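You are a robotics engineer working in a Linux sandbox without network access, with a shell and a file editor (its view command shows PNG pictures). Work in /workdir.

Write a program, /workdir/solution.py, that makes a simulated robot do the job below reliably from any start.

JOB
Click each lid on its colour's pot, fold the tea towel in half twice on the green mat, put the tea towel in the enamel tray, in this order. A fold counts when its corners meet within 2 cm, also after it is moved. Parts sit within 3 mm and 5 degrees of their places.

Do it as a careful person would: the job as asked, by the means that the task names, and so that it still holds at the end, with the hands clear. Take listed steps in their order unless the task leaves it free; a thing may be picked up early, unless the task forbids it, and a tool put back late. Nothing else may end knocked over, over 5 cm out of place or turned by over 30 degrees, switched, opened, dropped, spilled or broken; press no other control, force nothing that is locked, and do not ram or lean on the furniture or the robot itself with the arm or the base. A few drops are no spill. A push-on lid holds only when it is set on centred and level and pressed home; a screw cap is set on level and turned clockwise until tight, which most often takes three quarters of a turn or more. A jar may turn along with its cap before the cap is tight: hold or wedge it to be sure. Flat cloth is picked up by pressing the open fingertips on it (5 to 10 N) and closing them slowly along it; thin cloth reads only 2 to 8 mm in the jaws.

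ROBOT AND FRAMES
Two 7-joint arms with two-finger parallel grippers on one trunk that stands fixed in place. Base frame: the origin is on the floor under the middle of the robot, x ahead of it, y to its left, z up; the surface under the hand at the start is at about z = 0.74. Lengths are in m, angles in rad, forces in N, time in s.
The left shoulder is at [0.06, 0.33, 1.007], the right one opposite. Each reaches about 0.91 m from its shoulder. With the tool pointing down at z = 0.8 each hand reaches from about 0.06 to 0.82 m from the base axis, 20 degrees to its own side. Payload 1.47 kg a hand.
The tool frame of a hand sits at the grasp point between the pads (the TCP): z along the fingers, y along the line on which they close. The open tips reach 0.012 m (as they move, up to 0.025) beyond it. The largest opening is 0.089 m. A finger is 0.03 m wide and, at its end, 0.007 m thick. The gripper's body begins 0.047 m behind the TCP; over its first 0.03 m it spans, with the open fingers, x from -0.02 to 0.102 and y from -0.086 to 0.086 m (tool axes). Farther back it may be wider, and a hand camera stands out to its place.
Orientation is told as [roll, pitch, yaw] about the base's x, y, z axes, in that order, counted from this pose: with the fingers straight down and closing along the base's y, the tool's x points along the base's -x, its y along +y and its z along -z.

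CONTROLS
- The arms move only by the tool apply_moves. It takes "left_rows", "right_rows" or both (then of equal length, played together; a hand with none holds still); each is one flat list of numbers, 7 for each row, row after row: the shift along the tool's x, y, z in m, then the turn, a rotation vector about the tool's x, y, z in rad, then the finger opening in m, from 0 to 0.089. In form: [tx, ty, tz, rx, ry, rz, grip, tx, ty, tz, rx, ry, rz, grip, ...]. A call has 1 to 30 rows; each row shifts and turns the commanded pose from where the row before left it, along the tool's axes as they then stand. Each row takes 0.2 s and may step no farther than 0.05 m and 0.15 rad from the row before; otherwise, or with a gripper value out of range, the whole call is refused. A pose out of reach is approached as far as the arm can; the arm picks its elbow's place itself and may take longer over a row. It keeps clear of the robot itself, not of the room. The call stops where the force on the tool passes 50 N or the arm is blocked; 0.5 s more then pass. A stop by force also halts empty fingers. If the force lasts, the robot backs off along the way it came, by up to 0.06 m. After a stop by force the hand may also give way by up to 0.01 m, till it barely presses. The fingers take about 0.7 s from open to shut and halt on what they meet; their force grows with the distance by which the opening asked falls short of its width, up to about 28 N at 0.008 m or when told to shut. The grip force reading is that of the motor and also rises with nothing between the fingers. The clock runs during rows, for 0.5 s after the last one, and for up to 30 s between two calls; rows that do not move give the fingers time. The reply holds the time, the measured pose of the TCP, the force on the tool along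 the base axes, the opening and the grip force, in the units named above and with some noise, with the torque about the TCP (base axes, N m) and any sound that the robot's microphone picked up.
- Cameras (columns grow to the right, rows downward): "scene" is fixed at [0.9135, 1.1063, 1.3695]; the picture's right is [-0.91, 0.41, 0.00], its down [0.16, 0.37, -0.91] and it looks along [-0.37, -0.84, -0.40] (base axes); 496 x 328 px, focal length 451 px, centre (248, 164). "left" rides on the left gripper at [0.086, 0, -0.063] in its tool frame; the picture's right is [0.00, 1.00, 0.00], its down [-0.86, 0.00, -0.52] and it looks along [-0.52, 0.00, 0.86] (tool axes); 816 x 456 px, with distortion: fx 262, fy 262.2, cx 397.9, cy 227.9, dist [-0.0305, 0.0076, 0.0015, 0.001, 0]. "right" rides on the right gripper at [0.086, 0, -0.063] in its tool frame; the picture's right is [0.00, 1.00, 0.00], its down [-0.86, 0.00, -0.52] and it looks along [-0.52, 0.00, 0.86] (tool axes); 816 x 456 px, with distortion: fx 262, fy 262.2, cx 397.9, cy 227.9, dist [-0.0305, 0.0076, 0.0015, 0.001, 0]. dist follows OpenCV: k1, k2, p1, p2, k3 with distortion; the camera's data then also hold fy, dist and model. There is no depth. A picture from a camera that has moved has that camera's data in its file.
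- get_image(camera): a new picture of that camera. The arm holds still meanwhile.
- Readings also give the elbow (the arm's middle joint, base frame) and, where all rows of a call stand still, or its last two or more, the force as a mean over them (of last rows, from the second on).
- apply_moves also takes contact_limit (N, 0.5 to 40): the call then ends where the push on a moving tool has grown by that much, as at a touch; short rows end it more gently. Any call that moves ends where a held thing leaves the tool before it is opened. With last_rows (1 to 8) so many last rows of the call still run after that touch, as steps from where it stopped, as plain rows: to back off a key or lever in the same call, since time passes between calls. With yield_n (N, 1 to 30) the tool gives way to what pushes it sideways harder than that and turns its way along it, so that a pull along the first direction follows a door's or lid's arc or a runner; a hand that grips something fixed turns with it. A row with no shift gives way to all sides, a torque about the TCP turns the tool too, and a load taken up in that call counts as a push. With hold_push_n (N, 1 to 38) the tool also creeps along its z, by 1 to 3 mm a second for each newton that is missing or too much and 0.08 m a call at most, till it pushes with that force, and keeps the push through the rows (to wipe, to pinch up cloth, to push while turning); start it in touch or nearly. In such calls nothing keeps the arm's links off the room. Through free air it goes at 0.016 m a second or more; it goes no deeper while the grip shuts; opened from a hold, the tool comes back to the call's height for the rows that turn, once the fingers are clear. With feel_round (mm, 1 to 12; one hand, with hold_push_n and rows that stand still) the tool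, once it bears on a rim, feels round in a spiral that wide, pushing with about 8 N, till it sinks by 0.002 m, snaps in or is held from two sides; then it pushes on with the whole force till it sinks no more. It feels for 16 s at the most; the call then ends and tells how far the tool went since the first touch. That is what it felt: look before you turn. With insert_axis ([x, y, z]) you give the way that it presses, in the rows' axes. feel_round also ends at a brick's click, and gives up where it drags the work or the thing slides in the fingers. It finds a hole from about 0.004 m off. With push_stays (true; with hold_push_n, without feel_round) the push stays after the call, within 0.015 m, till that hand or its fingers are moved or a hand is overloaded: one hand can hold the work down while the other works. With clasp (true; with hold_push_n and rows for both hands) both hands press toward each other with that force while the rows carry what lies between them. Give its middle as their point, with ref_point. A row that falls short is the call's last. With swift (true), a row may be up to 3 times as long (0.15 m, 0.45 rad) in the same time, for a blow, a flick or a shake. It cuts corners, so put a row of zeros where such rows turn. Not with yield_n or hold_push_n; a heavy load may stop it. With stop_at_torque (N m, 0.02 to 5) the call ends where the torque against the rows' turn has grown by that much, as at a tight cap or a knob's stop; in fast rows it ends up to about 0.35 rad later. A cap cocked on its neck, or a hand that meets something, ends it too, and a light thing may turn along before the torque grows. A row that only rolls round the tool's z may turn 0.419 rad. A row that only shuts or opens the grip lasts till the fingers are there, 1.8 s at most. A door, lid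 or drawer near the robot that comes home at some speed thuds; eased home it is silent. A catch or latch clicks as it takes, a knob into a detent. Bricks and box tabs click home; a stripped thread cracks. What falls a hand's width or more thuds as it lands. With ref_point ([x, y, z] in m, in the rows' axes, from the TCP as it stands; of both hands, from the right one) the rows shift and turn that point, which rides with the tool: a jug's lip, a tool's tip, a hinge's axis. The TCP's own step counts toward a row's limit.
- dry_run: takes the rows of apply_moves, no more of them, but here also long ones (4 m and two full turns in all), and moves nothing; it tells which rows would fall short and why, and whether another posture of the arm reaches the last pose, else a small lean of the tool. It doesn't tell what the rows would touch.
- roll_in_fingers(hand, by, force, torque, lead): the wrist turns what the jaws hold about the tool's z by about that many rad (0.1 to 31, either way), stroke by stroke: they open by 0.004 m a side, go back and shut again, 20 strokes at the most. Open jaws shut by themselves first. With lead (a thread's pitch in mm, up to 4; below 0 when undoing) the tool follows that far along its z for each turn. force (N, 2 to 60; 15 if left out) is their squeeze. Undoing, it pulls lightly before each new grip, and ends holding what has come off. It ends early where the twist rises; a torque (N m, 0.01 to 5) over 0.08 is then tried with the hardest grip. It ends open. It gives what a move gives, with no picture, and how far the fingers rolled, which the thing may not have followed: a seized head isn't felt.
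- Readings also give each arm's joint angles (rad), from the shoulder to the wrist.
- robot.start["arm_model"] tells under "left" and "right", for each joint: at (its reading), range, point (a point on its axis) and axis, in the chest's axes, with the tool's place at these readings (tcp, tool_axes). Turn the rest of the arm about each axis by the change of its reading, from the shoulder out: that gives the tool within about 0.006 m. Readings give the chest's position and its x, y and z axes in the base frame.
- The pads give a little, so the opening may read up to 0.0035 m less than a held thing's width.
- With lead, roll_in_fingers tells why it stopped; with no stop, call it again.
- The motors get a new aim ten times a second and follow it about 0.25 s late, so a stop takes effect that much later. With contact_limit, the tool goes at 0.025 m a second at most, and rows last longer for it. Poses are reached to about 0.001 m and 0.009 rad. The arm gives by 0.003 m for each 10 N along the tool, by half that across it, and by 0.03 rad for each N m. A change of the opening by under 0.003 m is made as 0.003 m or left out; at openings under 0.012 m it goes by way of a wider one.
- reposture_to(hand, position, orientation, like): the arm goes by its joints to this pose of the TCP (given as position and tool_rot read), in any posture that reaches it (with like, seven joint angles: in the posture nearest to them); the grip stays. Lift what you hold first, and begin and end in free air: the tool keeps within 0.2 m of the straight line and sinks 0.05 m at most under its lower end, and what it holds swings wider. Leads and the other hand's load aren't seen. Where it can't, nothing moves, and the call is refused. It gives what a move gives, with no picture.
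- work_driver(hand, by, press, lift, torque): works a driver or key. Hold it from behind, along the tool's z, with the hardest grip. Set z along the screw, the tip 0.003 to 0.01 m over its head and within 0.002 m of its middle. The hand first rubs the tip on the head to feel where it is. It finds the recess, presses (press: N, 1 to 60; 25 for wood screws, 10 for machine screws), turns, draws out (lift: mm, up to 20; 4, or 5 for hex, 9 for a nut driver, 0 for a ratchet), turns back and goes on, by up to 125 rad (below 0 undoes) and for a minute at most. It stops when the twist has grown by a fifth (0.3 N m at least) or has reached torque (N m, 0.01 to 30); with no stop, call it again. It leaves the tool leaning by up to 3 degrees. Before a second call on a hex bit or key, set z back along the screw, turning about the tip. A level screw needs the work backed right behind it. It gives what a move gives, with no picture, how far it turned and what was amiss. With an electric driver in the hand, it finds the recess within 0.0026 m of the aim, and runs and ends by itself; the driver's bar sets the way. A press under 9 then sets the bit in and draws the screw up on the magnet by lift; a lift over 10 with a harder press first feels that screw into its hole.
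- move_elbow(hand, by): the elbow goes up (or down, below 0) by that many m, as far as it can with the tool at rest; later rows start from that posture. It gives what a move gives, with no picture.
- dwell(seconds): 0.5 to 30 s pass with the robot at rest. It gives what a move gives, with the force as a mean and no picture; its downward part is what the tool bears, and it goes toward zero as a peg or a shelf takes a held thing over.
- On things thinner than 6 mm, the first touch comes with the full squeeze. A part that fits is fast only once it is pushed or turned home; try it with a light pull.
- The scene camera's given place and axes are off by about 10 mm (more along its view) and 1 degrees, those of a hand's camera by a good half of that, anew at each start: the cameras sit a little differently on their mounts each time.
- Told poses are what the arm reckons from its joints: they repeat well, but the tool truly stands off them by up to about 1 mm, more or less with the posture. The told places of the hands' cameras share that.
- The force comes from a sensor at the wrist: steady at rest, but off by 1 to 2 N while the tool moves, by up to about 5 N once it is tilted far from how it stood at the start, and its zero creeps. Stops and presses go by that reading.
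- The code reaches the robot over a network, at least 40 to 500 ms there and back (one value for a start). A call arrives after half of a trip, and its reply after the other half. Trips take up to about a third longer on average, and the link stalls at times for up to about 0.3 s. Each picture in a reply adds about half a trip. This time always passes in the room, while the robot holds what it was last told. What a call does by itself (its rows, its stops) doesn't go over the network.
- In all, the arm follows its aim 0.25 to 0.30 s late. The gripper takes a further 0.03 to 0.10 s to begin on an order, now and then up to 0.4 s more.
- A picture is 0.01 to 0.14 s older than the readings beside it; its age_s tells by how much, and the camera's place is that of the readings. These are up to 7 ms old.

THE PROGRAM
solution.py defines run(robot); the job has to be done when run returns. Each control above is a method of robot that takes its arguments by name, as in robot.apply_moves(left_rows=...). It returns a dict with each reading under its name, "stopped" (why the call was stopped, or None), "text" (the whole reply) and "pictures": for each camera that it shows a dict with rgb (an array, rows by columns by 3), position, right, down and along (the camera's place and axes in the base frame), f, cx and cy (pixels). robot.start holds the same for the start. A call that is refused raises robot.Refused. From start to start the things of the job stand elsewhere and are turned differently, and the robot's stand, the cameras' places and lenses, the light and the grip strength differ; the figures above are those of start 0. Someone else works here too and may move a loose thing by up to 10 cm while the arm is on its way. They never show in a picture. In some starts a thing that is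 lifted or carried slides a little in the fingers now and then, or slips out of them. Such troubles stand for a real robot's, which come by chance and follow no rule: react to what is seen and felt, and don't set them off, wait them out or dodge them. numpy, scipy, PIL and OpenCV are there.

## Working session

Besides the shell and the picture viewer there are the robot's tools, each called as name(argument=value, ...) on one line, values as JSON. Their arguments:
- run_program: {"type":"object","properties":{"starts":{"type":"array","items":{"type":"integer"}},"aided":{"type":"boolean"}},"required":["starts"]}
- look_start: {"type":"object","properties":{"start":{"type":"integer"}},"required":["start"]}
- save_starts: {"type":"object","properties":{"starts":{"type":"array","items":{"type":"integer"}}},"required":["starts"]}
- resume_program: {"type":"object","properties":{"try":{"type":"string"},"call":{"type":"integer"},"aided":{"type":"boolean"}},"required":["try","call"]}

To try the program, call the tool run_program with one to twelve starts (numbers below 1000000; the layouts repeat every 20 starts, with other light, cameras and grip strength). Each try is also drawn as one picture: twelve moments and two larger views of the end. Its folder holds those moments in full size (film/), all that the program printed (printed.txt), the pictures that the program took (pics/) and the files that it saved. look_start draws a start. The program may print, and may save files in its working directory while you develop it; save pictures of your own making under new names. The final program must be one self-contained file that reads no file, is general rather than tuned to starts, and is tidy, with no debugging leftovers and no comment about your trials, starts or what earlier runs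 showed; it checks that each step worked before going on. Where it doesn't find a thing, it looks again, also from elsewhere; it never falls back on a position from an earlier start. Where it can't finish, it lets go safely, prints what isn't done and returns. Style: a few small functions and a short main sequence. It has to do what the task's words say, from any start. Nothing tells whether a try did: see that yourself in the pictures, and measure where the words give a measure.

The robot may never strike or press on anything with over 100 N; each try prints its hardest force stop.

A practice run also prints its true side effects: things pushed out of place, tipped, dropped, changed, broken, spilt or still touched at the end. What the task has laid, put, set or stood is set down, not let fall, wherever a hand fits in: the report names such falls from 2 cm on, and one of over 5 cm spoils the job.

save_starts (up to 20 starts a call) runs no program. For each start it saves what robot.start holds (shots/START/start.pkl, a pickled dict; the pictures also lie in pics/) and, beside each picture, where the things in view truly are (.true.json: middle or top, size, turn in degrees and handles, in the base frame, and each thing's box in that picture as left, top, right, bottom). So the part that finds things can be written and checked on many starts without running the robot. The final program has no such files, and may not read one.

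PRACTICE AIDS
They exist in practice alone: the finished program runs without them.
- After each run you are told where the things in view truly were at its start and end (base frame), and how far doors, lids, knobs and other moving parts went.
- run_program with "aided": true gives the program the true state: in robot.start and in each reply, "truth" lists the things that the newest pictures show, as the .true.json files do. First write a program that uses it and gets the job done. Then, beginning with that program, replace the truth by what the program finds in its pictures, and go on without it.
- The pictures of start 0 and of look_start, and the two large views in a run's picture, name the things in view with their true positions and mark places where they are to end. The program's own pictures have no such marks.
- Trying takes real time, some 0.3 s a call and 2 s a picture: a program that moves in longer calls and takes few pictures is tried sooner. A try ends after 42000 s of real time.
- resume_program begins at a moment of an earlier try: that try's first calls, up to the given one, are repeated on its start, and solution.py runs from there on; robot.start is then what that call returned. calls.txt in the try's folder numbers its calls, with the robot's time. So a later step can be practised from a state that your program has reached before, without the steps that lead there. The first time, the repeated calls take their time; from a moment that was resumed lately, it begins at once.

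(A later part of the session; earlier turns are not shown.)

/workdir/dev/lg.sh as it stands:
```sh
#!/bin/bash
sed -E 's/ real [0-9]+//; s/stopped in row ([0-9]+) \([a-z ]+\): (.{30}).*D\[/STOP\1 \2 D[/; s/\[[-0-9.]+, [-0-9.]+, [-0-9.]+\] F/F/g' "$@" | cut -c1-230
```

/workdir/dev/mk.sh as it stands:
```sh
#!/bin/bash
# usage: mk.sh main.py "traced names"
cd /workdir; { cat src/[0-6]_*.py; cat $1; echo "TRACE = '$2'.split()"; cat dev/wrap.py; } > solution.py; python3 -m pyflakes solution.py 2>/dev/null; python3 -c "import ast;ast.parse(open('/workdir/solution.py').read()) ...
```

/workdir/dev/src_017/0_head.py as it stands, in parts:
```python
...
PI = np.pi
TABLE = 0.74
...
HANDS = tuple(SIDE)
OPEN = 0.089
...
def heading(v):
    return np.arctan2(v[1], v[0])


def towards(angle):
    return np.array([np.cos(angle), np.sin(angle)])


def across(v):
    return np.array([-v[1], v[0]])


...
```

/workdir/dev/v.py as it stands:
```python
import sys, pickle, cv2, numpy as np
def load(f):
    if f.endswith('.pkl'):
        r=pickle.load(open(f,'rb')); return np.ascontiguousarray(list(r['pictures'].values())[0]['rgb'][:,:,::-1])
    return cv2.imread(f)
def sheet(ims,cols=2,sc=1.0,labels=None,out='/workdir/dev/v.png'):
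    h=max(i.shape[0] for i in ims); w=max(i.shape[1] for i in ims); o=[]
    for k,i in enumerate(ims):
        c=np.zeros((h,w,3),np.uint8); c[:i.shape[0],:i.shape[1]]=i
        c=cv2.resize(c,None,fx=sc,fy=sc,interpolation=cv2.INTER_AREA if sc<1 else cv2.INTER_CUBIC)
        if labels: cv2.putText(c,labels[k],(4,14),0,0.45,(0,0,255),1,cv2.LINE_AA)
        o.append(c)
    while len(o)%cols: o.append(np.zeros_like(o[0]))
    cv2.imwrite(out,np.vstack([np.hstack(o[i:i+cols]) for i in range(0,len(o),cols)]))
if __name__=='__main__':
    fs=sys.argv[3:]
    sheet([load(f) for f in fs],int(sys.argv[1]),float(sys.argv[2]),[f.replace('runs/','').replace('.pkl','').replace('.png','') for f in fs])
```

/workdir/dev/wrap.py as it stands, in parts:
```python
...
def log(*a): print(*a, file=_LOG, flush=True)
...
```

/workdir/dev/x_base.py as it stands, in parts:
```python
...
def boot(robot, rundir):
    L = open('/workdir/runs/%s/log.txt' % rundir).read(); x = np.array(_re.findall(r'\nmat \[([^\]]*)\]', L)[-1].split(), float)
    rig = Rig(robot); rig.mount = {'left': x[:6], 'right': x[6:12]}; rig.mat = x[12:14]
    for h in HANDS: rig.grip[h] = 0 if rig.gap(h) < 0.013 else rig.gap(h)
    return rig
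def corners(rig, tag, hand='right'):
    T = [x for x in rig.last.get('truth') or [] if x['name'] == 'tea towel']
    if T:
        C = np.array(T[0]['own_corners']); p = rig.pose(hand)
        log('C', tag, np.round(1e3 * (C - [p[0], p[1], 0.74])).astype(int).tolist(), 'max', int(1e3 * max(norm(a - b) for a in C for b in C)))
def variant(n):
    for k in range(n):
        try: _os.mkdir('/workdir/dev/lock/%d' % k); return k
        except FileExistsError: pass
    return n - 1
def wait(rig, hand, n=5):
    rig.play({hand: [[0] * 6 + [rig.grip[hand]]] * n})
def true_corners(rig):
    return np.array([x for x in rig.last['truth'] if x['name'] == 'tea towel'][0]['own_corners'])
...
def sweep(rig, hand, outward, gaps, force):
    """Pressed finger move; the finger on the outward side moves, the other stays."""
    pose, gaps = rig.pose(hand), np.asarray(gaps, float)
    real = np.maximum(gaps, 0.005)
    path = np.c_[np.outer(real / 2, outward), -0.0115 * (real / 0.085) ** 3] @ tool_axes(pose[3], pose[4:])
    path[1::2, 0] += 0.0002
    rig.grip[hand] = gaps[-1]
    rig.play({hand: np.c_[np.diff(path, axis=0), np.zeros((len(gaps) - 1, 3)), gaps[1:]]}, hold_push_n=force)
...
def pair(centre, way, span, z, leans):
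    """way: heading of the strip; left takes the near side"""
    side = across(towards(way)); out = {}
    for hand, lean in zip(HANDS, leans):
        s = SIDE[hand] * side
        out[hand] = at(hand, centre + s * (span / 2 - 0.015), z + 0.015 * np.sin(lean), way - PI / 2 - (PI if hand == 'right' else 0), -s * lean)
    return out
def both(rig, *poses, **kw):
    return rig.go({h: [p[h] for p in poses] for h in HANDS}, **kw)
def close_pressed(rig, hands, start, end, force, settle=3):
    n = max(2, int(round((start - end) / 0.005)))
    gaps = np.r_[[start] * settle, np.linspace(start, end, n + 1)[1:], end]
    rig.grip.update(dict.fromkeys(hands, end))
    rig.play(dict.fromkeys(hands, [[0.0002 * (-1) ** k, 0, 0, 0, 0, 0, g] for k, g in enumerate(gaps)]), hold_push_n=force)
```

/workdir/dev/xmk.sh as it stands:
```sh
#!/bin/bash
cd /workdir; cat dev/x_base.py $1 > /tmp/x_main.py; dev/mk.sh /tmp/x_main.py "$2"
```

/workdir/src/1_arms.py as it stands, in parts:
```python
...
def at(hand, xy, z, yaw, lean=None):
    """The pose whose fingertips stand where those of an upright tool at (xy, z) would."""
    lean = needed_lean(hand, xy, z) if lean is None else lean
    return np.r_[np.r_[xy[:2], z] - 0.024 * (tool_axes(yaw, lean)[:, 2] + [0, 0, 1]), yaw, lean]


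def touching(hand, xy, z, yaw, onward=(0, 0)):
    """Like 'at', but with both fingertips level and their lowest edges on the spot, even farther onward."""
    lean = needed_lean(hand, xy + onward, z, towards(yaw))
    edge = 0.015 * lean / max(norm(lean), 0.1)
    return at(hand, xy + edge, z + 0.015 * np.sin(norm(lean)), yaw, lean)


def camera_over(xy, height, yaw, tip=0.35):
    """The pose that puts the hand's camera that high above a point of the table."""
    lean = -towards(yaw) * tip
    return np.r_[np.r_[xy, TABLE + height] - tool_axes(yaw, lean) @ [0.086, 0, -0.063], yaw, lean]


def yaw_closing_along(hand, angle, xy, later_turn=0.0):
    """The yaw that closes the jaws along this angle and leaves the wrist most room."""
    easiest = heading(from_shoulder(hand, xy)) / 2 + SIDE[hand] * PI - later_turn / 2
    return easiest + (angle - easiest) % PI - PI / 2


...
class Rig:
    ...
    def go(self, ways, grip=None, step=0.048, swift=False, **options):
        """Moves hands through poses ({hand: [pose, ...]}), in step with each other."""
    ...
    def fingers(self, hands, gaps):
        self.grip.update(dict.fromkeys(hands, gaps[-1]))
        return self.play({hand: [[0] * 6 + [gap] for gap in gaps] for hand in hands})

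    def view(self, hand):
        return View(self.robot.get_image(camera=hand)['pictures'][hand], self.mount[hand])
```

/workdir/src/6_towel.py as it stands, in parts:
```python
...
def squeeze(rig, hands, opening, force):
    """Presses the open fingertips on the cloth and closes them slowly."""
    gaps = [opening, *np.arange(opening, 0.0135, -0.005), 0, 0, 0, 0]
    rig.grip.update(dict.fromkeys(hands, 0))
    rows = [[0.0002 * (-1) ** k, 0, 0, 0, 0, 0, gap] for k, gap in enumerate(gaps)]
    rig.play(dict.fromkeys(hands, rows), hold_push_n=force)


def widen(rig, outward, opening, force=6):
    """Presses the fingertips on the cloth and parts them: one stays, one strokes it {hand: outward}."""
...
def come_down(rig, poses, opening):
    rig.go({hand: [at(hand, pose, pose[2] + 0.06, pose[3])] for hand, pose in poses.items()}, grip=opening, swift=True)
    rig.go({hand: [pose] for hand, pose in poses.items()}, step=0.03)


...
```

View /workdir/dev/v.png

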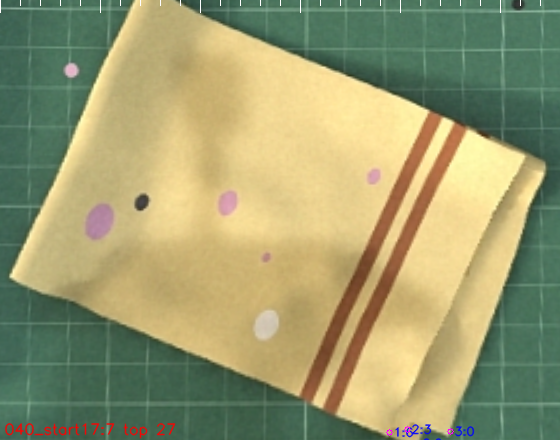

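```bash
cd /workdir; rm -rf dev/lock/*; cat >> dev/x_base.py <<'EOF'
def lengths(rig, tag, d):
    C = true_corners(rig)[[0, 3, 2, 1]]; T = [x for x in rig.last['truth'] if x['name'] == 'tea towel'][0]
    log('L', tag, 'along', np.round(-1e3 * (C[:, :2] - C[0, :2]) @ d).tolist(), 'side', np.round(1e3 * (C[:, :2] - C[0, :2]) @ across(d)).tolist(), 'z', np.round(1e3 * (C[:, 2] - 0.74)).tolist(),
        'max', int(1e3 * max(norm(a - b) for a in C for b in C)), 'top', T['top_z'], 'c0', C[0, :2])
def jog(rig, hand, stop, d, travel, floor=TABLE, tilt=0.08, force=5, hold=0.015):
    opening = travel + hold
    pose = touching(hand, stop + d * opening / 2, floor + 0.032, yaw_closing_along(hand, heading(d), stop))
    pose[4:] += tilt * d; pose[:2] -= 0.024 * tilt * d
    come_down(rig, {hand: pose}, opening)
    sweep(rig, hand, d, [opening] * 5 + list(np.linspace(opening, hold, int(travel / 0.004) + 2)[1:]) + [hold] * 2, force); lengths(rig, 'jogged', d); rig.view(hand)
    rig.go({hand: [rig.pose(hand) + [0, 0, 0.05, 0, 0, 0]]}); lengths(rig, 'lifted', d)
EOF
cat > dev/x1.py <<'EOF'
def run(robot):
    rig = boot(robot, '017_start17') if 'left_position' in robot.start else None
    if rig is None:
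        robot.start = robot.apply_moves(right_rows=[0] * 6 + [OPEN]); rig = boot(robot, '017_start17')
    d = towards(1.5747 - 0.45); lengths(rig, 'start', d)
    C = true_corners(rig)[:, :2]
    stop = C[3] + 0.005 * d - 0.028 * across(d); travel = (C[1] - stop) @ d - 0.002; log(stop, travel)
    jog(rig, 'right', stop, d, travel)
    rig.go({'right': [camera_over(C[0] + 0.08 * d - 0.07 * across(d), 0.3, -PI)]}, swift=True, grip=OPEN); rig.view('right'); lengths(rig, 'end', d)
EOF
dev/xmk.sh dev/x1.py ""
```

```text
(no output)
```

resume_program(try="040_start17", call=89, aided=true)

```text
start 17: the program ran to its end; ended at 227 s after 7 calls; force stops 0; side effects: none; picture: runs/041_start17/film.png
truly, at the start (base frame, m): pot lid middle [0.257, 0.208, 0.757], turned -90.0 degrees; pot lid middle [0.261, 0.44, 0.754], turned -105.0 degrees; pot lid middle [0.247, 0.117, 0.757], turned 129.0 degrees; pot lid middle [0.257, 0.27, 0.757], turned -90.0 degrees; pot lid middle [0.257, 0.332, 0.757], turned -90.0 degrees; tea towel middle [0.331, -0.399, 0.759], its own corners [[0.323, -0.362, 0.741], [0.451, -0.472, 0.743], [0.372, -0.424, 0.793], [0.21, -0.346, 0.741]], 25% lying open; green mat top [0.45, -0.22, 0.74], turned 90.0 degrees; enamel tray top [0.5, 0.27, 0.753], turned -90.0 degrees; drying rack middle [0.53, 0.615, 0.754], turned -90.0 degrees; enamel tray middle [0.5, 0.27, 0.761], turned -90.0 degrees
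truly, at the end (base frame, m): pot lid middle [0.257, 0.208, 0.757], turned -90.0 degrees; pot lid middle [0.261, 0.44, 0.754], turned -105.0 degrees; pot lid middle [0.247, 0.117, 0.757], turned 129.0 degrees; pot lid middle [0.257, 0.27, 0.757], turned -90.0 degrees; pot lid middle [0.257, 0.332, 0.757], turned -90.0 degrees; tea towel middle [0.485, -0.098, 0.744], its own corners [[0.375, -0.169, 0.741], [0.379, -0.159, 0.745], [0.381, -0.165, 0.743], [0.382, -0.182, 0.741]], 27% lying open; green mat top [0.45, -0.22, 0.74], turned 90.0 degrees; enamel tray top [0.5, 0.27, 0.753], turned -90.0 degrees; finger paint set middle [0.335, 0.27, 0.769], turned -90.0 degrees; finger paint board middle [0.425, 0.27, 0.744], turned -90.0 degrees; enamel tray middle [0.5, 0.27, 0.761], turned -90.0 degrees; drying rack middle [0.53, 0.615, 0.754], turned -90.0 degrees
```

```bash
cd /workdir; dev/lg.sh runs/041_start17/log.txt;  python3 dev/v.py 2 1 runs/041_start17/shot*.pkl
```

```text
L start along [0.0, 12.0, -9.0, -17.0] side [0.0, -12.0, -5.0, 0.0] z [1.0, 1.0, 3.0, 6.0] max 31 top 0.767 c0 [ 0.378 -0.157]
[ 0.41141711 -0.18056983] 0.021397731394532445
  #1 t=216.7 r [0.4181, -0.1663, 0.8327] F[0.0, -0.2, -0.3] gap 0.0367 0.0   D[17, 9, 17, 22, 10, 31] Z[1, 6, 3, 1]
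  #2 t=219.1 r [0.4182, -0.1659, 0.7724] F[-0.1, -0.3, -0.1] gap 0.0367 0.1   D[17, 9, 17, 22, 10, 31] Z[1, 6, 3, 1]
  #3 t=222.4 r [0.416, -0.1736, 0.7689] F[0.9, 1.2, 4.8] gap 0.0149 2.3 {'hold_push_n': 5}  D[13, 8, 15, 14, 11, 21] Z[1, 12, 10, 1]
L jogged along [0.0, -1.0, -6.0, -11.0] side [0.0, -13.0, -4.0, 3.0] z [1.0, 1.0, 10.0, 12.0] max 21 top 0.764 c0 [ 0.376 -0.168]
  #4 shot001_right [[0.376, -0.168, 0.741], [0.378, -0.157, 0.752], [0.382, -0.164, 0.75], [0.388, -0.173, 0.741]] open 0.26 d [13, 8, 15, 14, 11, 21]
  #5 t=224.6 r [0.4142, -0.1752, 0.8164] F[0.1, 0.3, 0.0] gap 0.0139 0.1  STOP2 the held thing left the tool;  D[14, 6, 11, 17, 7, 23] Z[1, 5, 3, 1]
L lifted along [0.0, 9.0, -6.0, -11.0] side [0.0, -12.0, -4.0, 1.0] z [1.0, 1.0, 3.0, 5.0] max 23 top 0.765 c0 [ 0.375 -0.169]
  #6 t=226.4 r [0.416, -0.1149, 0.9516] F[-0.3, -0.3, -0.7] gap 0.0888 0.1   D[14, 6, 11, 17, 7, 23] Z[1, 5, 3, 1]
  #7 shot002_right [[0.375, -0.169, 0.741], [0.379, -0.159, 0.745], [0.381, -0.165, 0.743], [0.382, -0.182, 0.741]] open 0.27 d [14, 6, 11, 17, 7, 23]
L end along [0.0, 9.0, -6.0, -11.0] side [0.0, -12.0, -4.0, 1.0] z [1.0, 1.0, 3.0, 5.0] max 23 top 0.765 c0 [ 0.375 -0.169]
```

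View /workdir/dev/v.png

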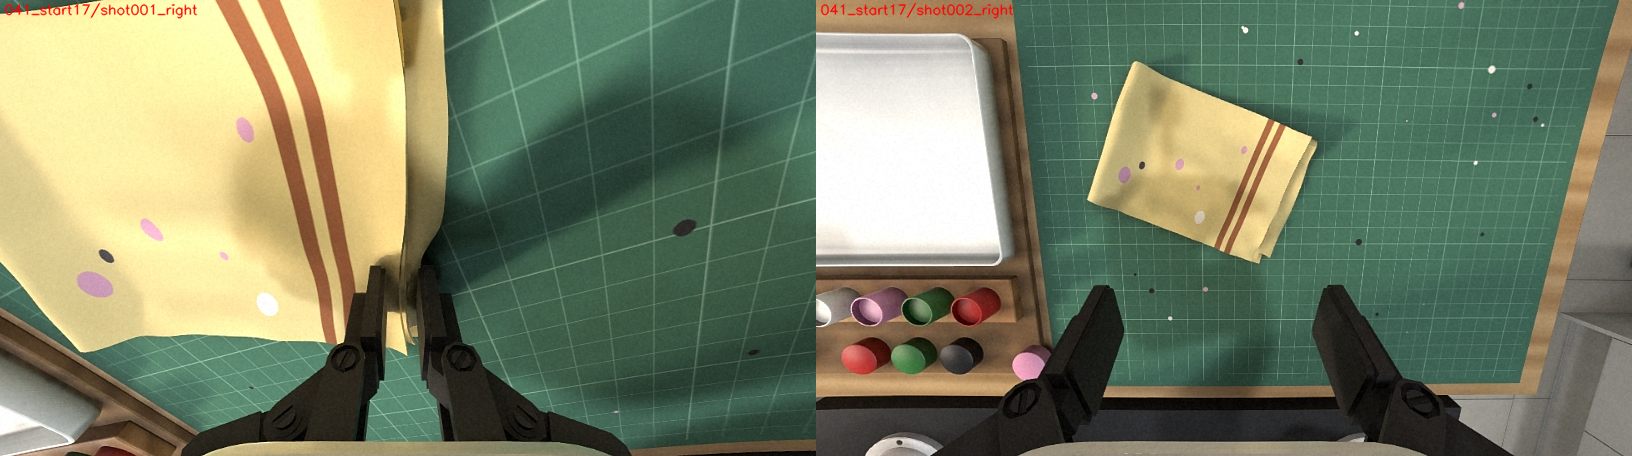

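```bash
cd /workdir; rm -rf dev/lock/*; cat > dev/x1.py <<'EOF'
def run(robot):
    rig = boot(robot, '017_start17'); v = variant(2)
    d = towards(1.5747 - 0.45); lengths(rig, 'start', d)
    if v == 0:
        for k in range(3):
            C = true_corners(rig)[:, :2]; b = C[np.argmin(C @ d)]; side = (C @ across(d)).max()
            stop = d * (b @ d + 0.006) + across(d) * (side - 0.018); travel = max((C[1] - stop) @ d - 0.002, 0.018); log(stop, travel)
            jog(rig, 'right', stop, d, travel, hold=0.014, tilt=0.06, force=8)
    else:
        C = true_corners(rig)[:, :2]; O = 0.04
        p = C[1] + 0.029 * d - 0.03 * across(d); yaw = yaw_closing_along('right', heading(d), p)
        come_down(rig, {'right': touching('right', p, TABLE + 0.032, yaw)}, O)
        squeeze(rig, ['right'], O, 4); lengths(rig, 'pinched', d); rig.view('right')
        rig.go({'right': [rig.pose('right') + [0, 0, 0.012, 0, 0, 0]]}); lengths(rig, 'lifted', d)
        rig.go({'right': [rig.pose('right') + [*(-0.022 * d), 0, 0, 0, 0]]}, step=0.008); lengths(rig, 'pulled', d); rig.view('right')
        rig.go({'right': [rig.pose('right') + [0, 0, -0.008, 0, 0, 0]]})
        widen(rig, {'right': np.zeros(2)}, O + 0.008, 4); lengths(rig, 'released', d)
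    C = true_corners(rig)[:, :2]
    rig.go({'right': [camera_over(C[0] + 0.08 * d - 0.07 * across(d), 0.3, -PI)]}, swift=True, grip=OPEN); rig.view('right'); lengths(rig, 'end', d)
EOF
dev/xmk.sh dev/x1.py ""
```

```text
(no output)
```

resume_program(try="040_start17", call=89, aided=true)

```text
start 17: the program ran to its end; ended at 245 s after 17 calls; force stops 0; side effects: none; picture: runs/042_start17/film.png
truly, at the start (base frame, m): pot lid middle [0.257, 0.208, 0.757], turned -90.0 degrees; pot lid middle [0.261, 0.44, 0.754], turned -105.0 degrees; pot lid middle [0.247, 0.117, 0.757], turned 129.0 degrees; pot lid middle [0.257, 0.27, 0.757], turned -90.0 degrees; pot lid middle [0.257, 0.332, 0.757], turned -90.0 degrees; tea towel middle [0.331, -0.399, 0.759], its own corners [[0.323, -0.362, 0.741], [0.451, -0.472, 0.743], [0.372, -0.424, 0.793], [0.21, -0.346, 0.741]], 25% lying open; green mat top [0.45, -0.22, 0.74], turned 90.0 degrees; enamel tray top [0.5, 0.27, 0.753], turned -90.0 degrees; drying rack middle [0.53, 0.615, 0.754], turned -90.0 degrees; enamel tray middle [0.5, 0.27, 0.761], turned -90.0 degrees
truly, at the end (base frame, m): pot lid middle [0.257, 0.208, 0.757], turned -90.0 degrees; pot lid middle [0.261, 0.44, 0.754], turned -105.0 degrees; pot lid middle [0.247, 0.117, 0.757], turned 129.0 degrees; pot lid middle [0.257, 0.27, 0.757], turned -90.0 degrees; pot lid middle [0.257, 0.332, 0.757], turned -90.0 degrees; tea towel middle [0.475, -0.111, 0.744], its own corners [[0.374, -0.187, 0.741], [0.376, -0.184, 0.745], [0.379, -0.185, 0.744], [0.38, -0.202, 0.741]], 26% lying open; green mat top [0.45, -0.22, 0.74], turned 90.0 degrees; enamel tray top [0.5, 0.27, 0.753], turned -90.0 degrees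; finger paint set middle [0.335, 0.27, 0.769], turned -90.0 degrees; finger paint board middle [0.425, 0.27, 0.744], turned -90.0 degrees; enamel tray middle [0.5, 0.27, 0.761], turned -90.0 degrees; drying rack middle [0.53, 0.615, 0.754], turned -90.0 degrees
```

resume_program(try="040_start17", call=89, aided=true)

```text
start 17: the program ran to its end; ended at 236 s after 12 calls; force stops 0; side effects: none; picture: runs/043_start17/film.png
truly, at the start (base frame, m): pot lid middle [0.257, 0.208, 0.757], turned -90.0 degrees; pot lid middle [0.261, 0.44, 0.754], turned -105.0 degrees; pot lid middle [0.247, 0.117, 0.757], turned 129.0 degrees; pot lid middle [0.257, 0.27, 0.757], turned -90.0 degrees; pot lid middle [0.257, 0.332, 0.757], turned -90.0 degrees; tea towel middle [0.331, -0.399, 0.759], its own corners [[0.323, -0.362, 0.741], [0.451, -0.472, 0.743], [0.372, -0.424, 0.793], [0.21, -0.346, 0.741]], 25% lying open; green mat top [0.45, -0.22, 0.74], turned 90.0 degrees; enamel tray top [0.5, 0.27, 0.753], turned -90.0 degrees; drying rack middle [0.53, 0.615, 0.754], turned -90.0 degrees; enamel tray middle [0.5, 0.27, 0.761], turned -90.0 degrees
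truly, at the end (base frame, m): pot lid middle [0.257, 0.208, 0.757], turned -90.0 degrees; pot lid middle [0.261, 0.44, 0.754], turned -105.0 degrees; pot lid middle [0.247, 0.117, 0.757], turned 129.0 degrees; pot lid middle [0.257, 0.27, 0.757], turned -90.0 degrees; pot lid middle [0.257, 0.332, 0.757], turned -90.0 degrees; tea towel middle [0.478, -0.101, 0.744], its own corners [[0.373, -0.164, 0.741], [0.37, -0.162, 0.745], [0.367, -0.152, 0.741], [0.38, -0.181, 0.741]], 26% lying open; green mat top [0.45, -0.22, 0.74], turned 90.0 degrees; enamel tray top [0.5, 0.27, 0.753], turned -90.0 degrees; finger paint set middle [0.335, 0.27, 0.769], turned -90.0 degrees; finger paint board middle [0.425, 0.27, 0.744], turned -90.0 degrees; enamel tray middle [0.5, 0.27, 0.761], turned -90.0 degrees; drying rack middle [0.53, 0.615, 0.754], turned -90.0 degrees
```

```bash
cd /workdir; dev/lg.sh runs/04[23]_start17/log.txt | grep -v "shot"; python3 dev/v.py 2 0.8 runs/04[23]_start17/shot*.pkl
```

```text
L start along [0.0, 12.0, -9.0, -17.0] side [0.0, -12.0, -5.0, 0.0] z [1.0, 1.0, 3.0, 6.0] max 31 top 0.767 c0 [ 0.378 -0.157]
[ 0.39157505 -0.1699719 ] 0.020397731394532492
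  #1 t=217.5 r [0.3983, -0.1558, 0.8331] F[0.0, -0.2, -0.2] gap 0.0348 0.0   D[17, 9, 17, 22, 10, 31] Z[1, 6, 3, 1]
  #2 t=219.2 r [0.3983, -0.1554, 0.7714] F[0.3, -0.2, 0.0] gap 0.0348 0.1   D[17, 10, 18, 22, 10, 32] Z[1, 8, 4, 1]
  #3 t=222.7 r [0.3966, -0.1625, 0.7683] F[-0.6, 1.3, 10.7] gap 0.0137 2.3 {'hold_push_n': 8}  D[11, 7, 9, 14, 7, 18] Z[1, 7, 4, 1]
L jogged along [0.0, 7.0, -6.0, -6.0] side [0.0, -9.0, -3.0, 4.0] z [1.0, 1.0, 4.0, 7.0] max 18 top 0.764 c0 [ 0.38  -0.165]
  #5 t=224.8 r [0.3937, -0.1647, 0.8137] F[-0.1, -0.4, -0.6] gap 0.0127 0.1  STOP2 the held thing left the tool;  D[15, 6, 10, 19, 7, 24] Z[1, 5, 3, 1]
L lifted along [0.0, 11.0, -6.0, -9.0] side [0.0, -11.0, -4.0, 2.0] z [1.0, 1.0, 3.0, 5.0] max 24 top 0.764 c0 [ 0.378 -0.167]
[ 0.39004421 -0.17871803] 0.018
  #6 t=226.5 r [0.3959, -0.1657, 0.8323] F[0.2, -0.3, -0.2] gap 0.0316 0.0   D[15, 6, 10, 19, 7, 24] Z[1, 5, 3, 1]
  #7 t=228.2 r [0.397, -0.1653, 0.7719] F[0.4, -0.1, -0.1] gap 0.0316 0.0   D[15, 7, 10, 19, 7, 25] Z[1, 7, 4, 1]
  #8 t=231.4 r [0.3965, -0.1706, 0.7685] F[-0.7, 1.6, 10.9] gap 0.0127 3.6 {'hold_push_n': 8}  D[9, 7, 12, 14, 9, 19] Z[1, 9, 6, 1]
L jogged along [0.0, 4.0, -8.0, -8.0] side [0.0, -8.0, -1.0, 5.0] z [1.0, 1.0, 6.0, 9.0] max 19 top 0.763 c0 [ 0.379 -0.175]
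  #10 t=233.5 r [0.3936, -0.1731, 0.8145] F[0.0, -0.3, -0.4] gap 0.0149 0.0  STOP2 the held thing left the tool;  D[16, 3, 7, 20, 8, 21] Z[1, 5, 3, 1]
L lifted along [0.0, 11.0, -7.0, -7.0] side [0.0, -12.0, -3.0, -0.0] z [1.0, 1.0, 3.0, 5.0] max 21 top 0.763 c0 [ 0.376 -0.177]
[ 0.39010568 -0.18922567] 0.018
  #11 t=234.7 r [0.3962, -0.1753, 0.8322] F[0.1, 0.2, -0.2] gap 0.0316 0.2   D[16, 3, 7, 20, 8, 21] Z[1, 5, 3, 1]
  #12 t=236.3 r [0.3969, -0.1771, 0.7719] F[0.2, -0.1, -0.2] gap 0.0316 0.0   D[16, 5, 8, 20, 8, 22] Z[1, 7, 3, 1]
  #13 t=239.5 r [0.3956, -0.1827, 0.7689] F[1.4, 1.9, 8.3] gap 0.0132 2.4 {'hold_push_n': 8}  D[8, 6, 16, 14, 12, 20] Z[1, 16, 12, 1]
L jogged along [0.0, 0.0, -6.0, -5.0] side [0.0, -9.0, -1.0, 3.0] z [1.0, 1.0, 12.0, 16.0] max 20 top 0.764 c0 [ 0.377 -0.184]
  #15 t=241.9 r [0.393, -0.185, 0.8149] F[0.2, -0.6, -0.4] gap 0.0124 0.1  STOP2 the held thing left the tool;  D[16, 3, 5, 17, 6, 18] Z[1, 5, 4, 1]
L lifted along [0.0, 11.0, -4.0, -4.0] side [0.0, -12.0, -4.0, -1.0] z [1.0, 1.0, 4.0, 5.0] max 18 top 0.763 c0 [ 0.374 -0.187]
  #16 t=243.9 r [0.4122, -0.1452, 0.9518] F[0.0, 0.0, -0.8] gap 0.0888 0.1   D[16, 3, 5, 17, 6, 18] Z[1, 5, 4, 1]
L end along [0.0, 11.0, -4.0, -4.0] side [0.0, -12.0, -4.0, -1.0] z [1.0, 1.0, 4.0, 5.0] max 18 top 0.763 c0 [ 0.374 -0.187]
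L start along [0.0, 12.0, -9.0, -17.0] side [0.0, -12.0, -5.0, 0.0] z [1.0, 1.0, 3.0, 6.0] max 31 top 0.767 c0 [ 0.378 -0.157]
  #1 t=216.9 r [0.4246, -0.1285, 0.8323] F[0.2, -0.2, -0.3] gap 0.0396 0.0   D[17, 9, 17, 22, 10, 31] Z[1, 6, 3, 1]
  #2 t=219.4 r [0.4244, -0.1289, 0.772] F[0.0, -0.1, -0.2] gap 0.0396 0.1   D[17, 10, 18, 22, 10, 32] Z[1, 8, 4, 1]
  #3 t=222.9 r [0.4249, -0.1283, 0.7701] F[0.8, -0.1, 4.3] gap 0.0084 25.7 {'hold_push_n': 4}  D[16, 5, 24, 39, 26, 38] Z[1, 9, 4, 1]
L pinched along [0.0, 13.0, -26.0, -23.0] side [0.0, -11.0, -1.0, 0.0] z [1.0, 1.0, 4.0, 9.0] max 39 top 0.763 c0 [ 0.379 -0.151]
  #5 t=224.7 r [0.4233, -0.13, 0.7809] F[0.1, 0.0, -0.2] gap 0.0032 11.8   D[17, 10, 30, 47, 33, 42] Z[1, 13, 7, 1]
L lifted along [0.0, 12.0, -32.0, -28.0] side [0.0, -12.0, 4.0, -2.0] z [1.0, 1.0, 7.0, 13.0] max 47 top 0.774 c0 [ 0.375 -0.156]
  #6 t=226.3 r [0.4144, -0.1491, 0.7806] F[0.2, -0.1, 0.1] gap 0.0032 11.3   D[17, 11, 16, 37, 21, 30] Z[1, 9, 1, 1]
L pulled along [0.0, 12.0, -20.0, -14.0] side [0.0, -12.0, 6.0, 0.0] z [1.0, 1.0, 1.0, 9.0] max 37 top 0.773 c0 [ 0.374 -0.163]
  #8 t=228.1 r [0.415, -0.1491, 0.7731] F[0.2, -0.1, 0.3] gap 0.0032 11.7   D[16, 10, 15, 36, 21, 28] Z[1, 6, 1, 1]
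  #9 t=231.9 r [0.415, -0.149, 0.7676] F[-0.4, -0.4, 4.5] gap 0.0480 0.1 {'hold_push_n': 4}  D[18, 17, 7, 32, 14, 18] Z[1, 8, 1, 1]
  #10 t=233.2 r [0.4146, -0.1489, 0.8065] F[0.3, 0.3, -0.1] gap 0.0480 0.0   D[18, 11, 5, 31, 13, 21] Z[1, 5, 1, 1]
L released along [0.0, 12.0, -8.0, -1.0] side [0.0, -14.0, 11.0, 4.0] z [1.0, 1.0, 1.0, 5.0] max 31 top 0.763 c0 [ 0.373 -0.164]
  #11 t=235.5 r [0.4131, -0.1231, 0.9508] F[-0.1, -0.2, -0.8] gap 0.0888 0.1   D[18, 11, 5, 31, 13, 21] Z[1, 5, 1, 1]
L end along [0.0, 12.0, -8.0, -1.0] side [0.0, -14.0, 11.0, 4.0] z [1.0, 1.0, 1.0, 5.0] max 31 top 0.763 c0 [ 0.373 -0.164]
```

View /workdir/dev/v.png

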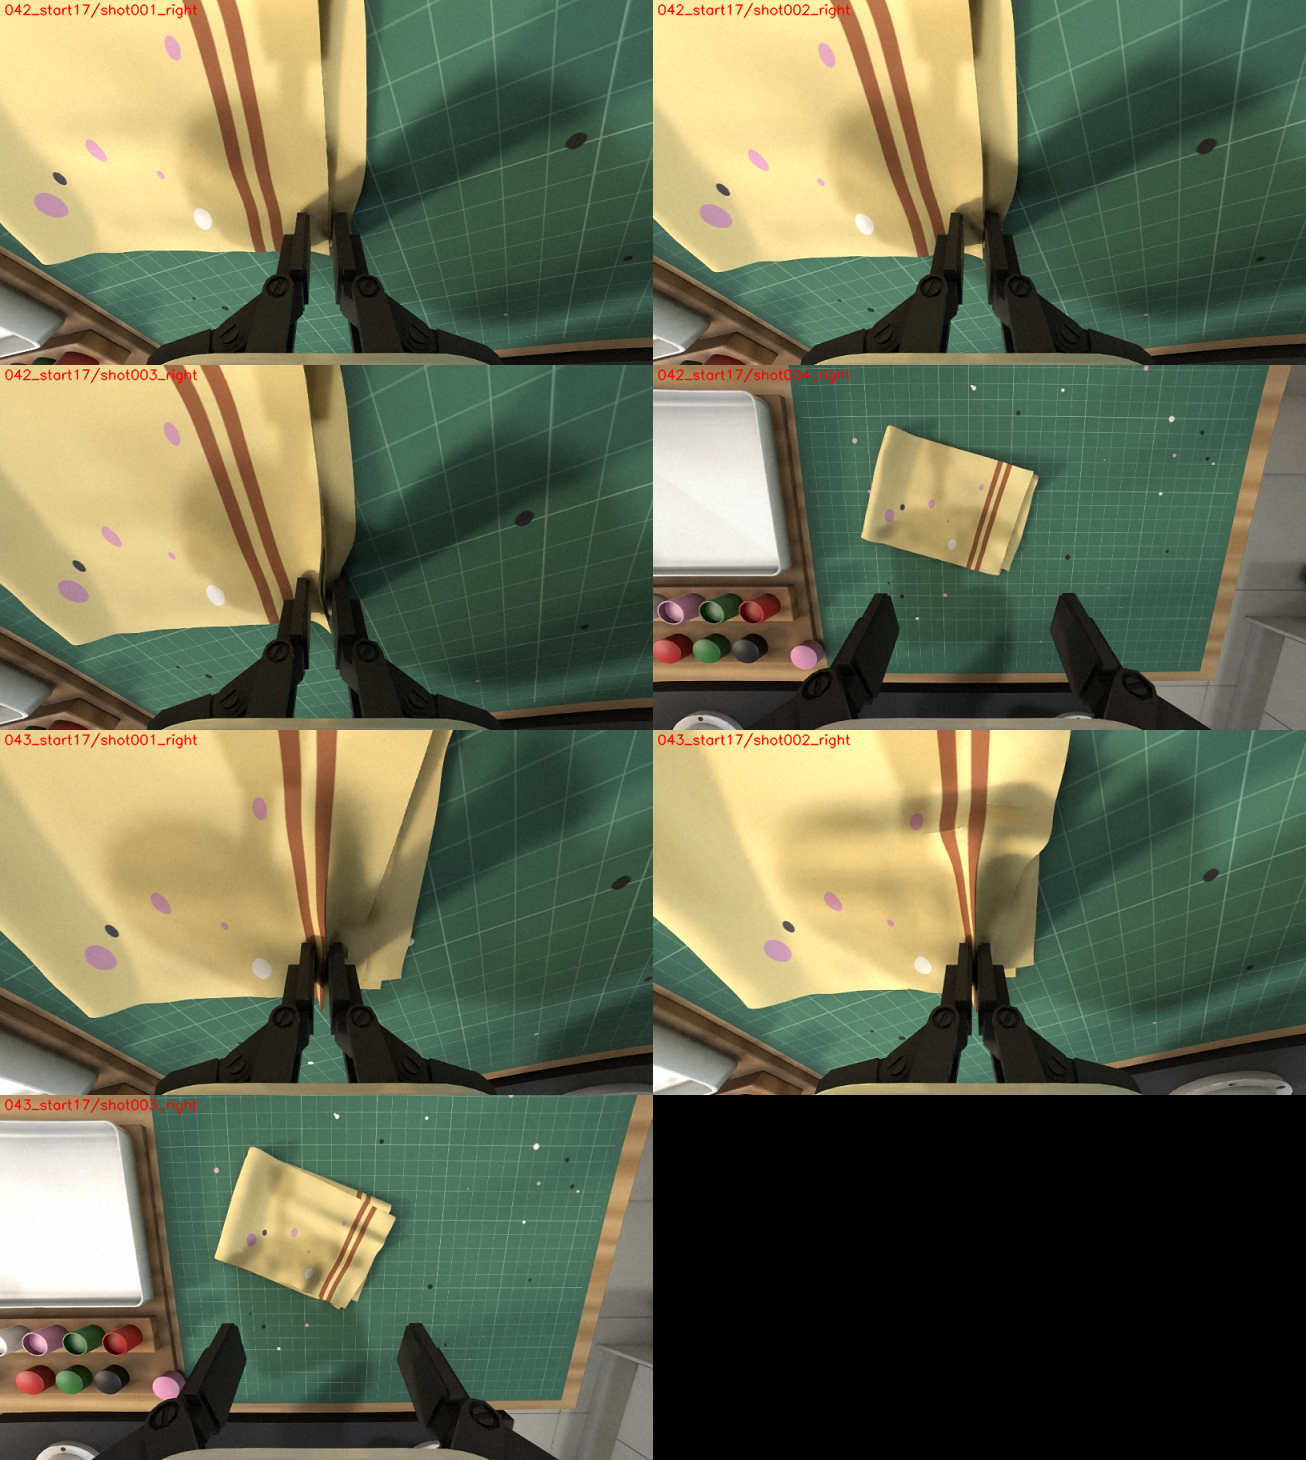

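```bash
cd /workdir; rm -rf dev/lock/*; cat > dev/x1.py <<'EOF'
def run(robot):
    rig = boot(robot, '017_start17')
    W, way = np.array([0.4508, -0.2125]), 1.5747
    L, S, O = (0.25, 0.25), 0.128, 0.076
    both(rig, pair(W, way - 0.4, 0.3, 0.92, L), pair(W, way, S, 0.82, L), swift=True, grip=O)
    both(rig, pair(W, way, S, 0.767, L), step=0.03)
    close_pressed(rig, HANDS, O, 0.02, 8); corners(rig, 'pinched')
    rig.go({h: [rig.pose(h) + [0, 0, 0.004, 0, 0, 0]] for h in HANDS})
    rig.fingers(HANDS, [0.014, 0.006]); corners(rig, 'shut'); rig.view('left')
    both(rig, pair(W, way, S, 0.83, L)); corners(rig, 'lifted'); rig.view('left')
    lay = way - 0.45; d = towards(lay); E = np.array([0.5, rig.mat[1] + 0.17]); M = (0.35, 0.35)
    both(rig, pair(W, way - 0.15, S, 0.9, M), pair(W, lay, S, 1.0, M), pair(E - 0.23 * d, lay, S, 1.0, M)); wait(rig, 'left', 3); lengths(rig, 'hang', d); rig.view('left')
    L = (0.25, 0.25)
    both(rig, *[pair(E - b * d, lay, S, TABLE + h, l) for b, h, l in ((0.22, 0.232, M), (0.19, 0.222, M), (0.172, 0.195, M))], step=0.012); lengths(rig, 'touch', d); rig.view('left')
    both(rig, *[pair(E - b * d, lay, S, TABLE + h, l) for b, h, l in ((0.035, 0.06, L), (0.01, 0.04, L))], step=0.025); lengths(rig, 'land', d); rig.view('left')
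    both(rig, pair(E, lay, S, TABLE + 0.037, L), step=0.01); lengths(rig, 'land2', d)
    rig.fingers(HANDS, [0.028]); lengths(rig, 'opened', d)
    both(rig, pair(E + 0.01 * d, lay, S, 0.8, L), step=0.015); lengths(rig, 'released', d); rig.view('left')
    both(rig, pair(E, lay, 0.35, 0.92, L), swift=True)
    rig.go({'left': [at('left', (0.35, 0.3), 1.0, PI / 2)], 'right': [camera_over(E - 0.1 * d, 0.3, -PI)]}, swift=True, grip=OPEN); rig.view('right')
EOF
dev/xmk.sh dev/x1.py ""
```

```text
(no output)
```

resume_program(try="021_start17", call=71, aided=true)

```text
start 17: the program ran to its end; ended at 223 s after 22 calls; force stops 0; side effects: none; picture: runs/044_start17/film.png
truly, at the start (base frame, m): pot lid middle [0.257, 0.208, 0.757], turned -90.0 degrees; pot lid middle [0.261, 0.44, 0.754], turned -105.0 degrees; pot lid middle [0.247, 0.117, 0.757], turned 129.0 degrees; pot lid middle [0.257, 0.27, 0.757], turned -90.0 degrees; pot lid middle [0.257, 0.332, 0.757], turned -90.0 degrees; tea towel middle [0.331, -0.399, 0.759], its own corners [[0.323, -0.362, 0.741], [0.451, -0.472, 0.743], [0.372, -0.424, 0.793], [0.21, -0.346, 0.741]], 25% lying open; green mat top [0.45, -0.22, 0.74], turned 90.0 degrees; enamel tray top [0.5, 0.27, 0.753], turned -90.0 degrees; drying rack middle [0.53, 0.615, 0.754], turned -90.0 degrees; enamel tray middle [0.5, 0.27, 0.761], turned -90.0 degrees
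truly, at the end (base frame, m): pot lid middle [0.257, 0.208, 0.757], turned -90.0 degrees; pot lid middle [0.261, 0.44, 0.754], turned -105.0 degrees; pot lid middle [0.247, 0.117, 0.757], turned 129.0 degrees; pot lid middle [0.257, 0.27, 0.757], turned -90.0 degrees; pot lid middle [0.257, 0.332, 0.757], turned -90.0 degrees; tea towel middle [0.467, -0.116, 0.745], its own corners [[0.352, -0.181, 0.741], [0.364, -0.172, 0.745], [0.361, -0.181, 0.744], [0.352, -0.184, 0.742]], 26% lying open; green mat top [0.45, -0.22, 0.74], turned 90.0 degrees; enamel tray top [0.5, 0.27, 0.753], turned -90.0 degrees; finger paint set middle [0.335, 0.27, 0.769], turned -90.0 degrees; finger paint board middle [0.425, 0.27, 0.744], turned -90.0 degrees; enamel tray middle [0.5, 0.27, 0.761], turned -90.0 degrees; drying rack middle [0.53, 0.615, 0.754], turned -90.0 degrees
```

```bash
cd /workdir; dev/lg.sh runs/044_start17/log.txt | grep -v shot;  python3 dev/v.py 2 0.8 runs/044_start17/shot*.pkl
```

```text
  #1 t=179.4 l [0.3949, -0.213, 0.8255] F[0.3, -0.2, 0.0] gap 0.0760 0.0 r [0.5058, -0.2119, 0.8244] F[0.4, -0.3, 0.0] gap 0.0760 0.0   D[6, 8, 436, 438, 442, 432] Z[3, 1, 1, 1]
  #2 t=181.0 l [0.3958, -0.2133, 0.769] F[0.4, -0.1, 0.2] gap 0.0760 0.0 r [0.5054, -0.2121, 0.7698] F[0.3, -0.1, 0.1] gap 0.0760 0.1   D[6, 8, 436, 438, 442, 432] Z[3, 1, 1, 1]
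  #3 t=187.2 l [0.3983, -0.2151, 0.77] F[0.1, 0.6, 9.4] gap 0.0184 1.1 r [0.5066, -0.2121, 0.7696] F[0.4, -0.2, 7.8] gap 0.0187 1.0 {'hold_push_n': 8}  D[5, 8, 376, 380, 382, 374] Z[3, 1, 1, 1]
C pinched [[-136, 199, 3], [-127, -177, 1], [-121, -183, 1], [-131, 197, 1]] max 382
  #4 t=188.3 l [0.3981, -0.2142, 0.7702] F[0.5, -0.9, 3.8] gap 0.0180 0.5 r [0.5045, -0.2124, 0.77] F[0.4, -0.4, 1.1] gap 0.0184 0.0   D[6, 9, 376, 380, 383, 373] Z[3, 1, 1, 1]
  #5 t=195.4 l [0.3978, -0.2136, 0.7698] F[0.4, 0.2, 4.1] gap 0.0053 6.0 r [0.5046, -0.2123, 0.7694] F[0.0, -0.7, 2.6] gap 0.0053 6.4   D[9, 14, 362, 376, 374, 364] Z[2, 2, 1, 2]
C shut [[-138, 194, 2], [-123, -168, 2], [-115, -180, 1], [-129, 196, 2]] max 376
  #7 t=198.4 l [0.3944, -0.2127, 0.8284] F[1.6, 0.0, 0.4] gap 0.0053 5.6 r [0.5055, -0.2119, 0.8321] F[-1.2, 0.0, -0.3] gap 0.0053 6.6   D[9, 15, 320, 334, 332, 322] Z[2, 2, 1, 2]
C lifted [[-137, 175, 2], [-123, -145, 2], [-114, -157, 1], [-128, 177, 2]] max 334
  #9 t=201.5 l [0.3492, -0.2275, 1.0036] F[0.9, 0.2, -0.2] gap 0.0053 5.6 r [0.4518, -0.2789, 1.0035] F[0.0, 0.3, 0.4] gap 0.0053 6.4   D[14, 15, 40, 15, 26, 29] Z[36, 72, 58, 43]
  #10 t=203.0 l [0.349, -0.2277, 1.0039] F[0.5, 0.0, -0.3] gap 0.0053 6.4   D[17, 16, 43, 16, 29, 31] Z[36, 71, 56, 41]
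L hang along [0.0, 17.0, 22.0, 25.0] side [0.0, 2.0, -1.0, 5.0] z [36.0, 41.0, 56.0, 71.0] max 43 top 1.008 c0 [ 0.34  -0.211]
  #12 t=207.3 l [0.3745, -0.1775, 0.9389] F[0.4, -0.2, 0.1] gap 0.0053 5.8 r [0.4774, -0.2283, 0.9393] F[0.0, 0.2, 0.5] gap 0.0053 6.6   D[3, 8, 7, 2, 3, 5] Z[1, 7, 2, 3]
L touch along [0.0, 2.0, 3.0, -1.0] side [0.0, 1.0, -0.0, 4.0] z [1.0, 3.0, 2.0, 7.0] max 8 top 0.944 c0 [ 0.353 -0.185]
  #14 t=210.9 l [0.4468, -0.0313, 0.7831] F[0.2, 0.0, 0.7] gap 0.0053 6.0 r [0.545, -0.0797, 0.7822] F[0.2, -0.1, 0.4] gap 0.0053 6.7   D[4, 9, 10, 5, 4, 12] Z[1, 5, 4, 3]
L land along [0.0, 4.0, 1.0, -9.0] side [0.0, 1.0, -4.0, -2.0] z [1.0, 3.0, 4.0, 5.0] max 12 top 0.785 c0 [ 0.352 -0.184]
  #16 t=212.9 l [0.4503, -0.024, 0.7806] F[0.3, -0.3, 0.8] gap 0.0053 5.8 r [0.5499, -0.0705, 0.7798] F[-0.1, -0.3, 0.9] gap 0.0056 6.7   D[3, 9, 15, 9, 9, 17] Z[1, 5, 4, 2]
L land2 along [0.0, 3.0, -4.0, -13.0] side [0.0, -1.0, -8.0, -7.0] z [1.0, 2.0, 4.0, 5.0] max 17 top 0.783 c0 [ 0.352 -0.181]
  #17 t=214.4 l [0.4503, -0.0239, 0.7805] F[0.0, 0.0, 0.0] gap 0.0283 0.0 r [0.5498, -0.0706, 0.7799] F[0.2, -0.1, 0.2] gap 0.0276 0.1   D[3, 10, 15, 9, 9, 17] Z[1, 5, 4, 2]
L opened along [0.0, 3.0, -3.0, -13.0] side [0.0, -1.0, -9.0, -7.0] z [1.0, 2.0, 4.0, 5.0] max 17 top 0.779 c0 [ 0.352 -0.181]
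  #18 t=216.6 l [0.4552, -0.0131, 0.8032] F[-0.1, -0.1, 0.1] gap 0.0283 0.1 r [0.5542, -0.0607, 0.8028] F[0.3, -0.1, 0.3] gap 0.0276 0.0   D[3, 9, 15, 9, 9, 17] Z[1, 5, 4, 2]
L released along [0.0, 3.0, -4.0, -13.0] side [0.0, -1.0, -8.0, -7.0] z [1.0, 2.0, 4.0, 5.0] max 17 top 0.77 c0 [ 0.352 -0.181]
  #20 t=219.4 l [0.3511, 0.0248, 0.9231] F[0.1, 0.0, 0.2] gap 0.0283 0.1 r [0.649, -0.1174, 0.922] F[0.3, 0.0, 0.3] gap 0.0276 0.0   D[3, 9, 15, 9, 9, 17] Z[1, 5, 4, 2]
  #21 t=222.3 l [0.3495, 0.3001, 0.9996] F[0.1, -0.2, 0.1] gap 0.0888 0.1 r [0.398, -0.1363, 0.9528] F[-0.3, -0.3, -0.6] gap 0.0888 0.0   D[3, 9, 15, 9, 9, 17] Z[1, 5, 4, 2]
```

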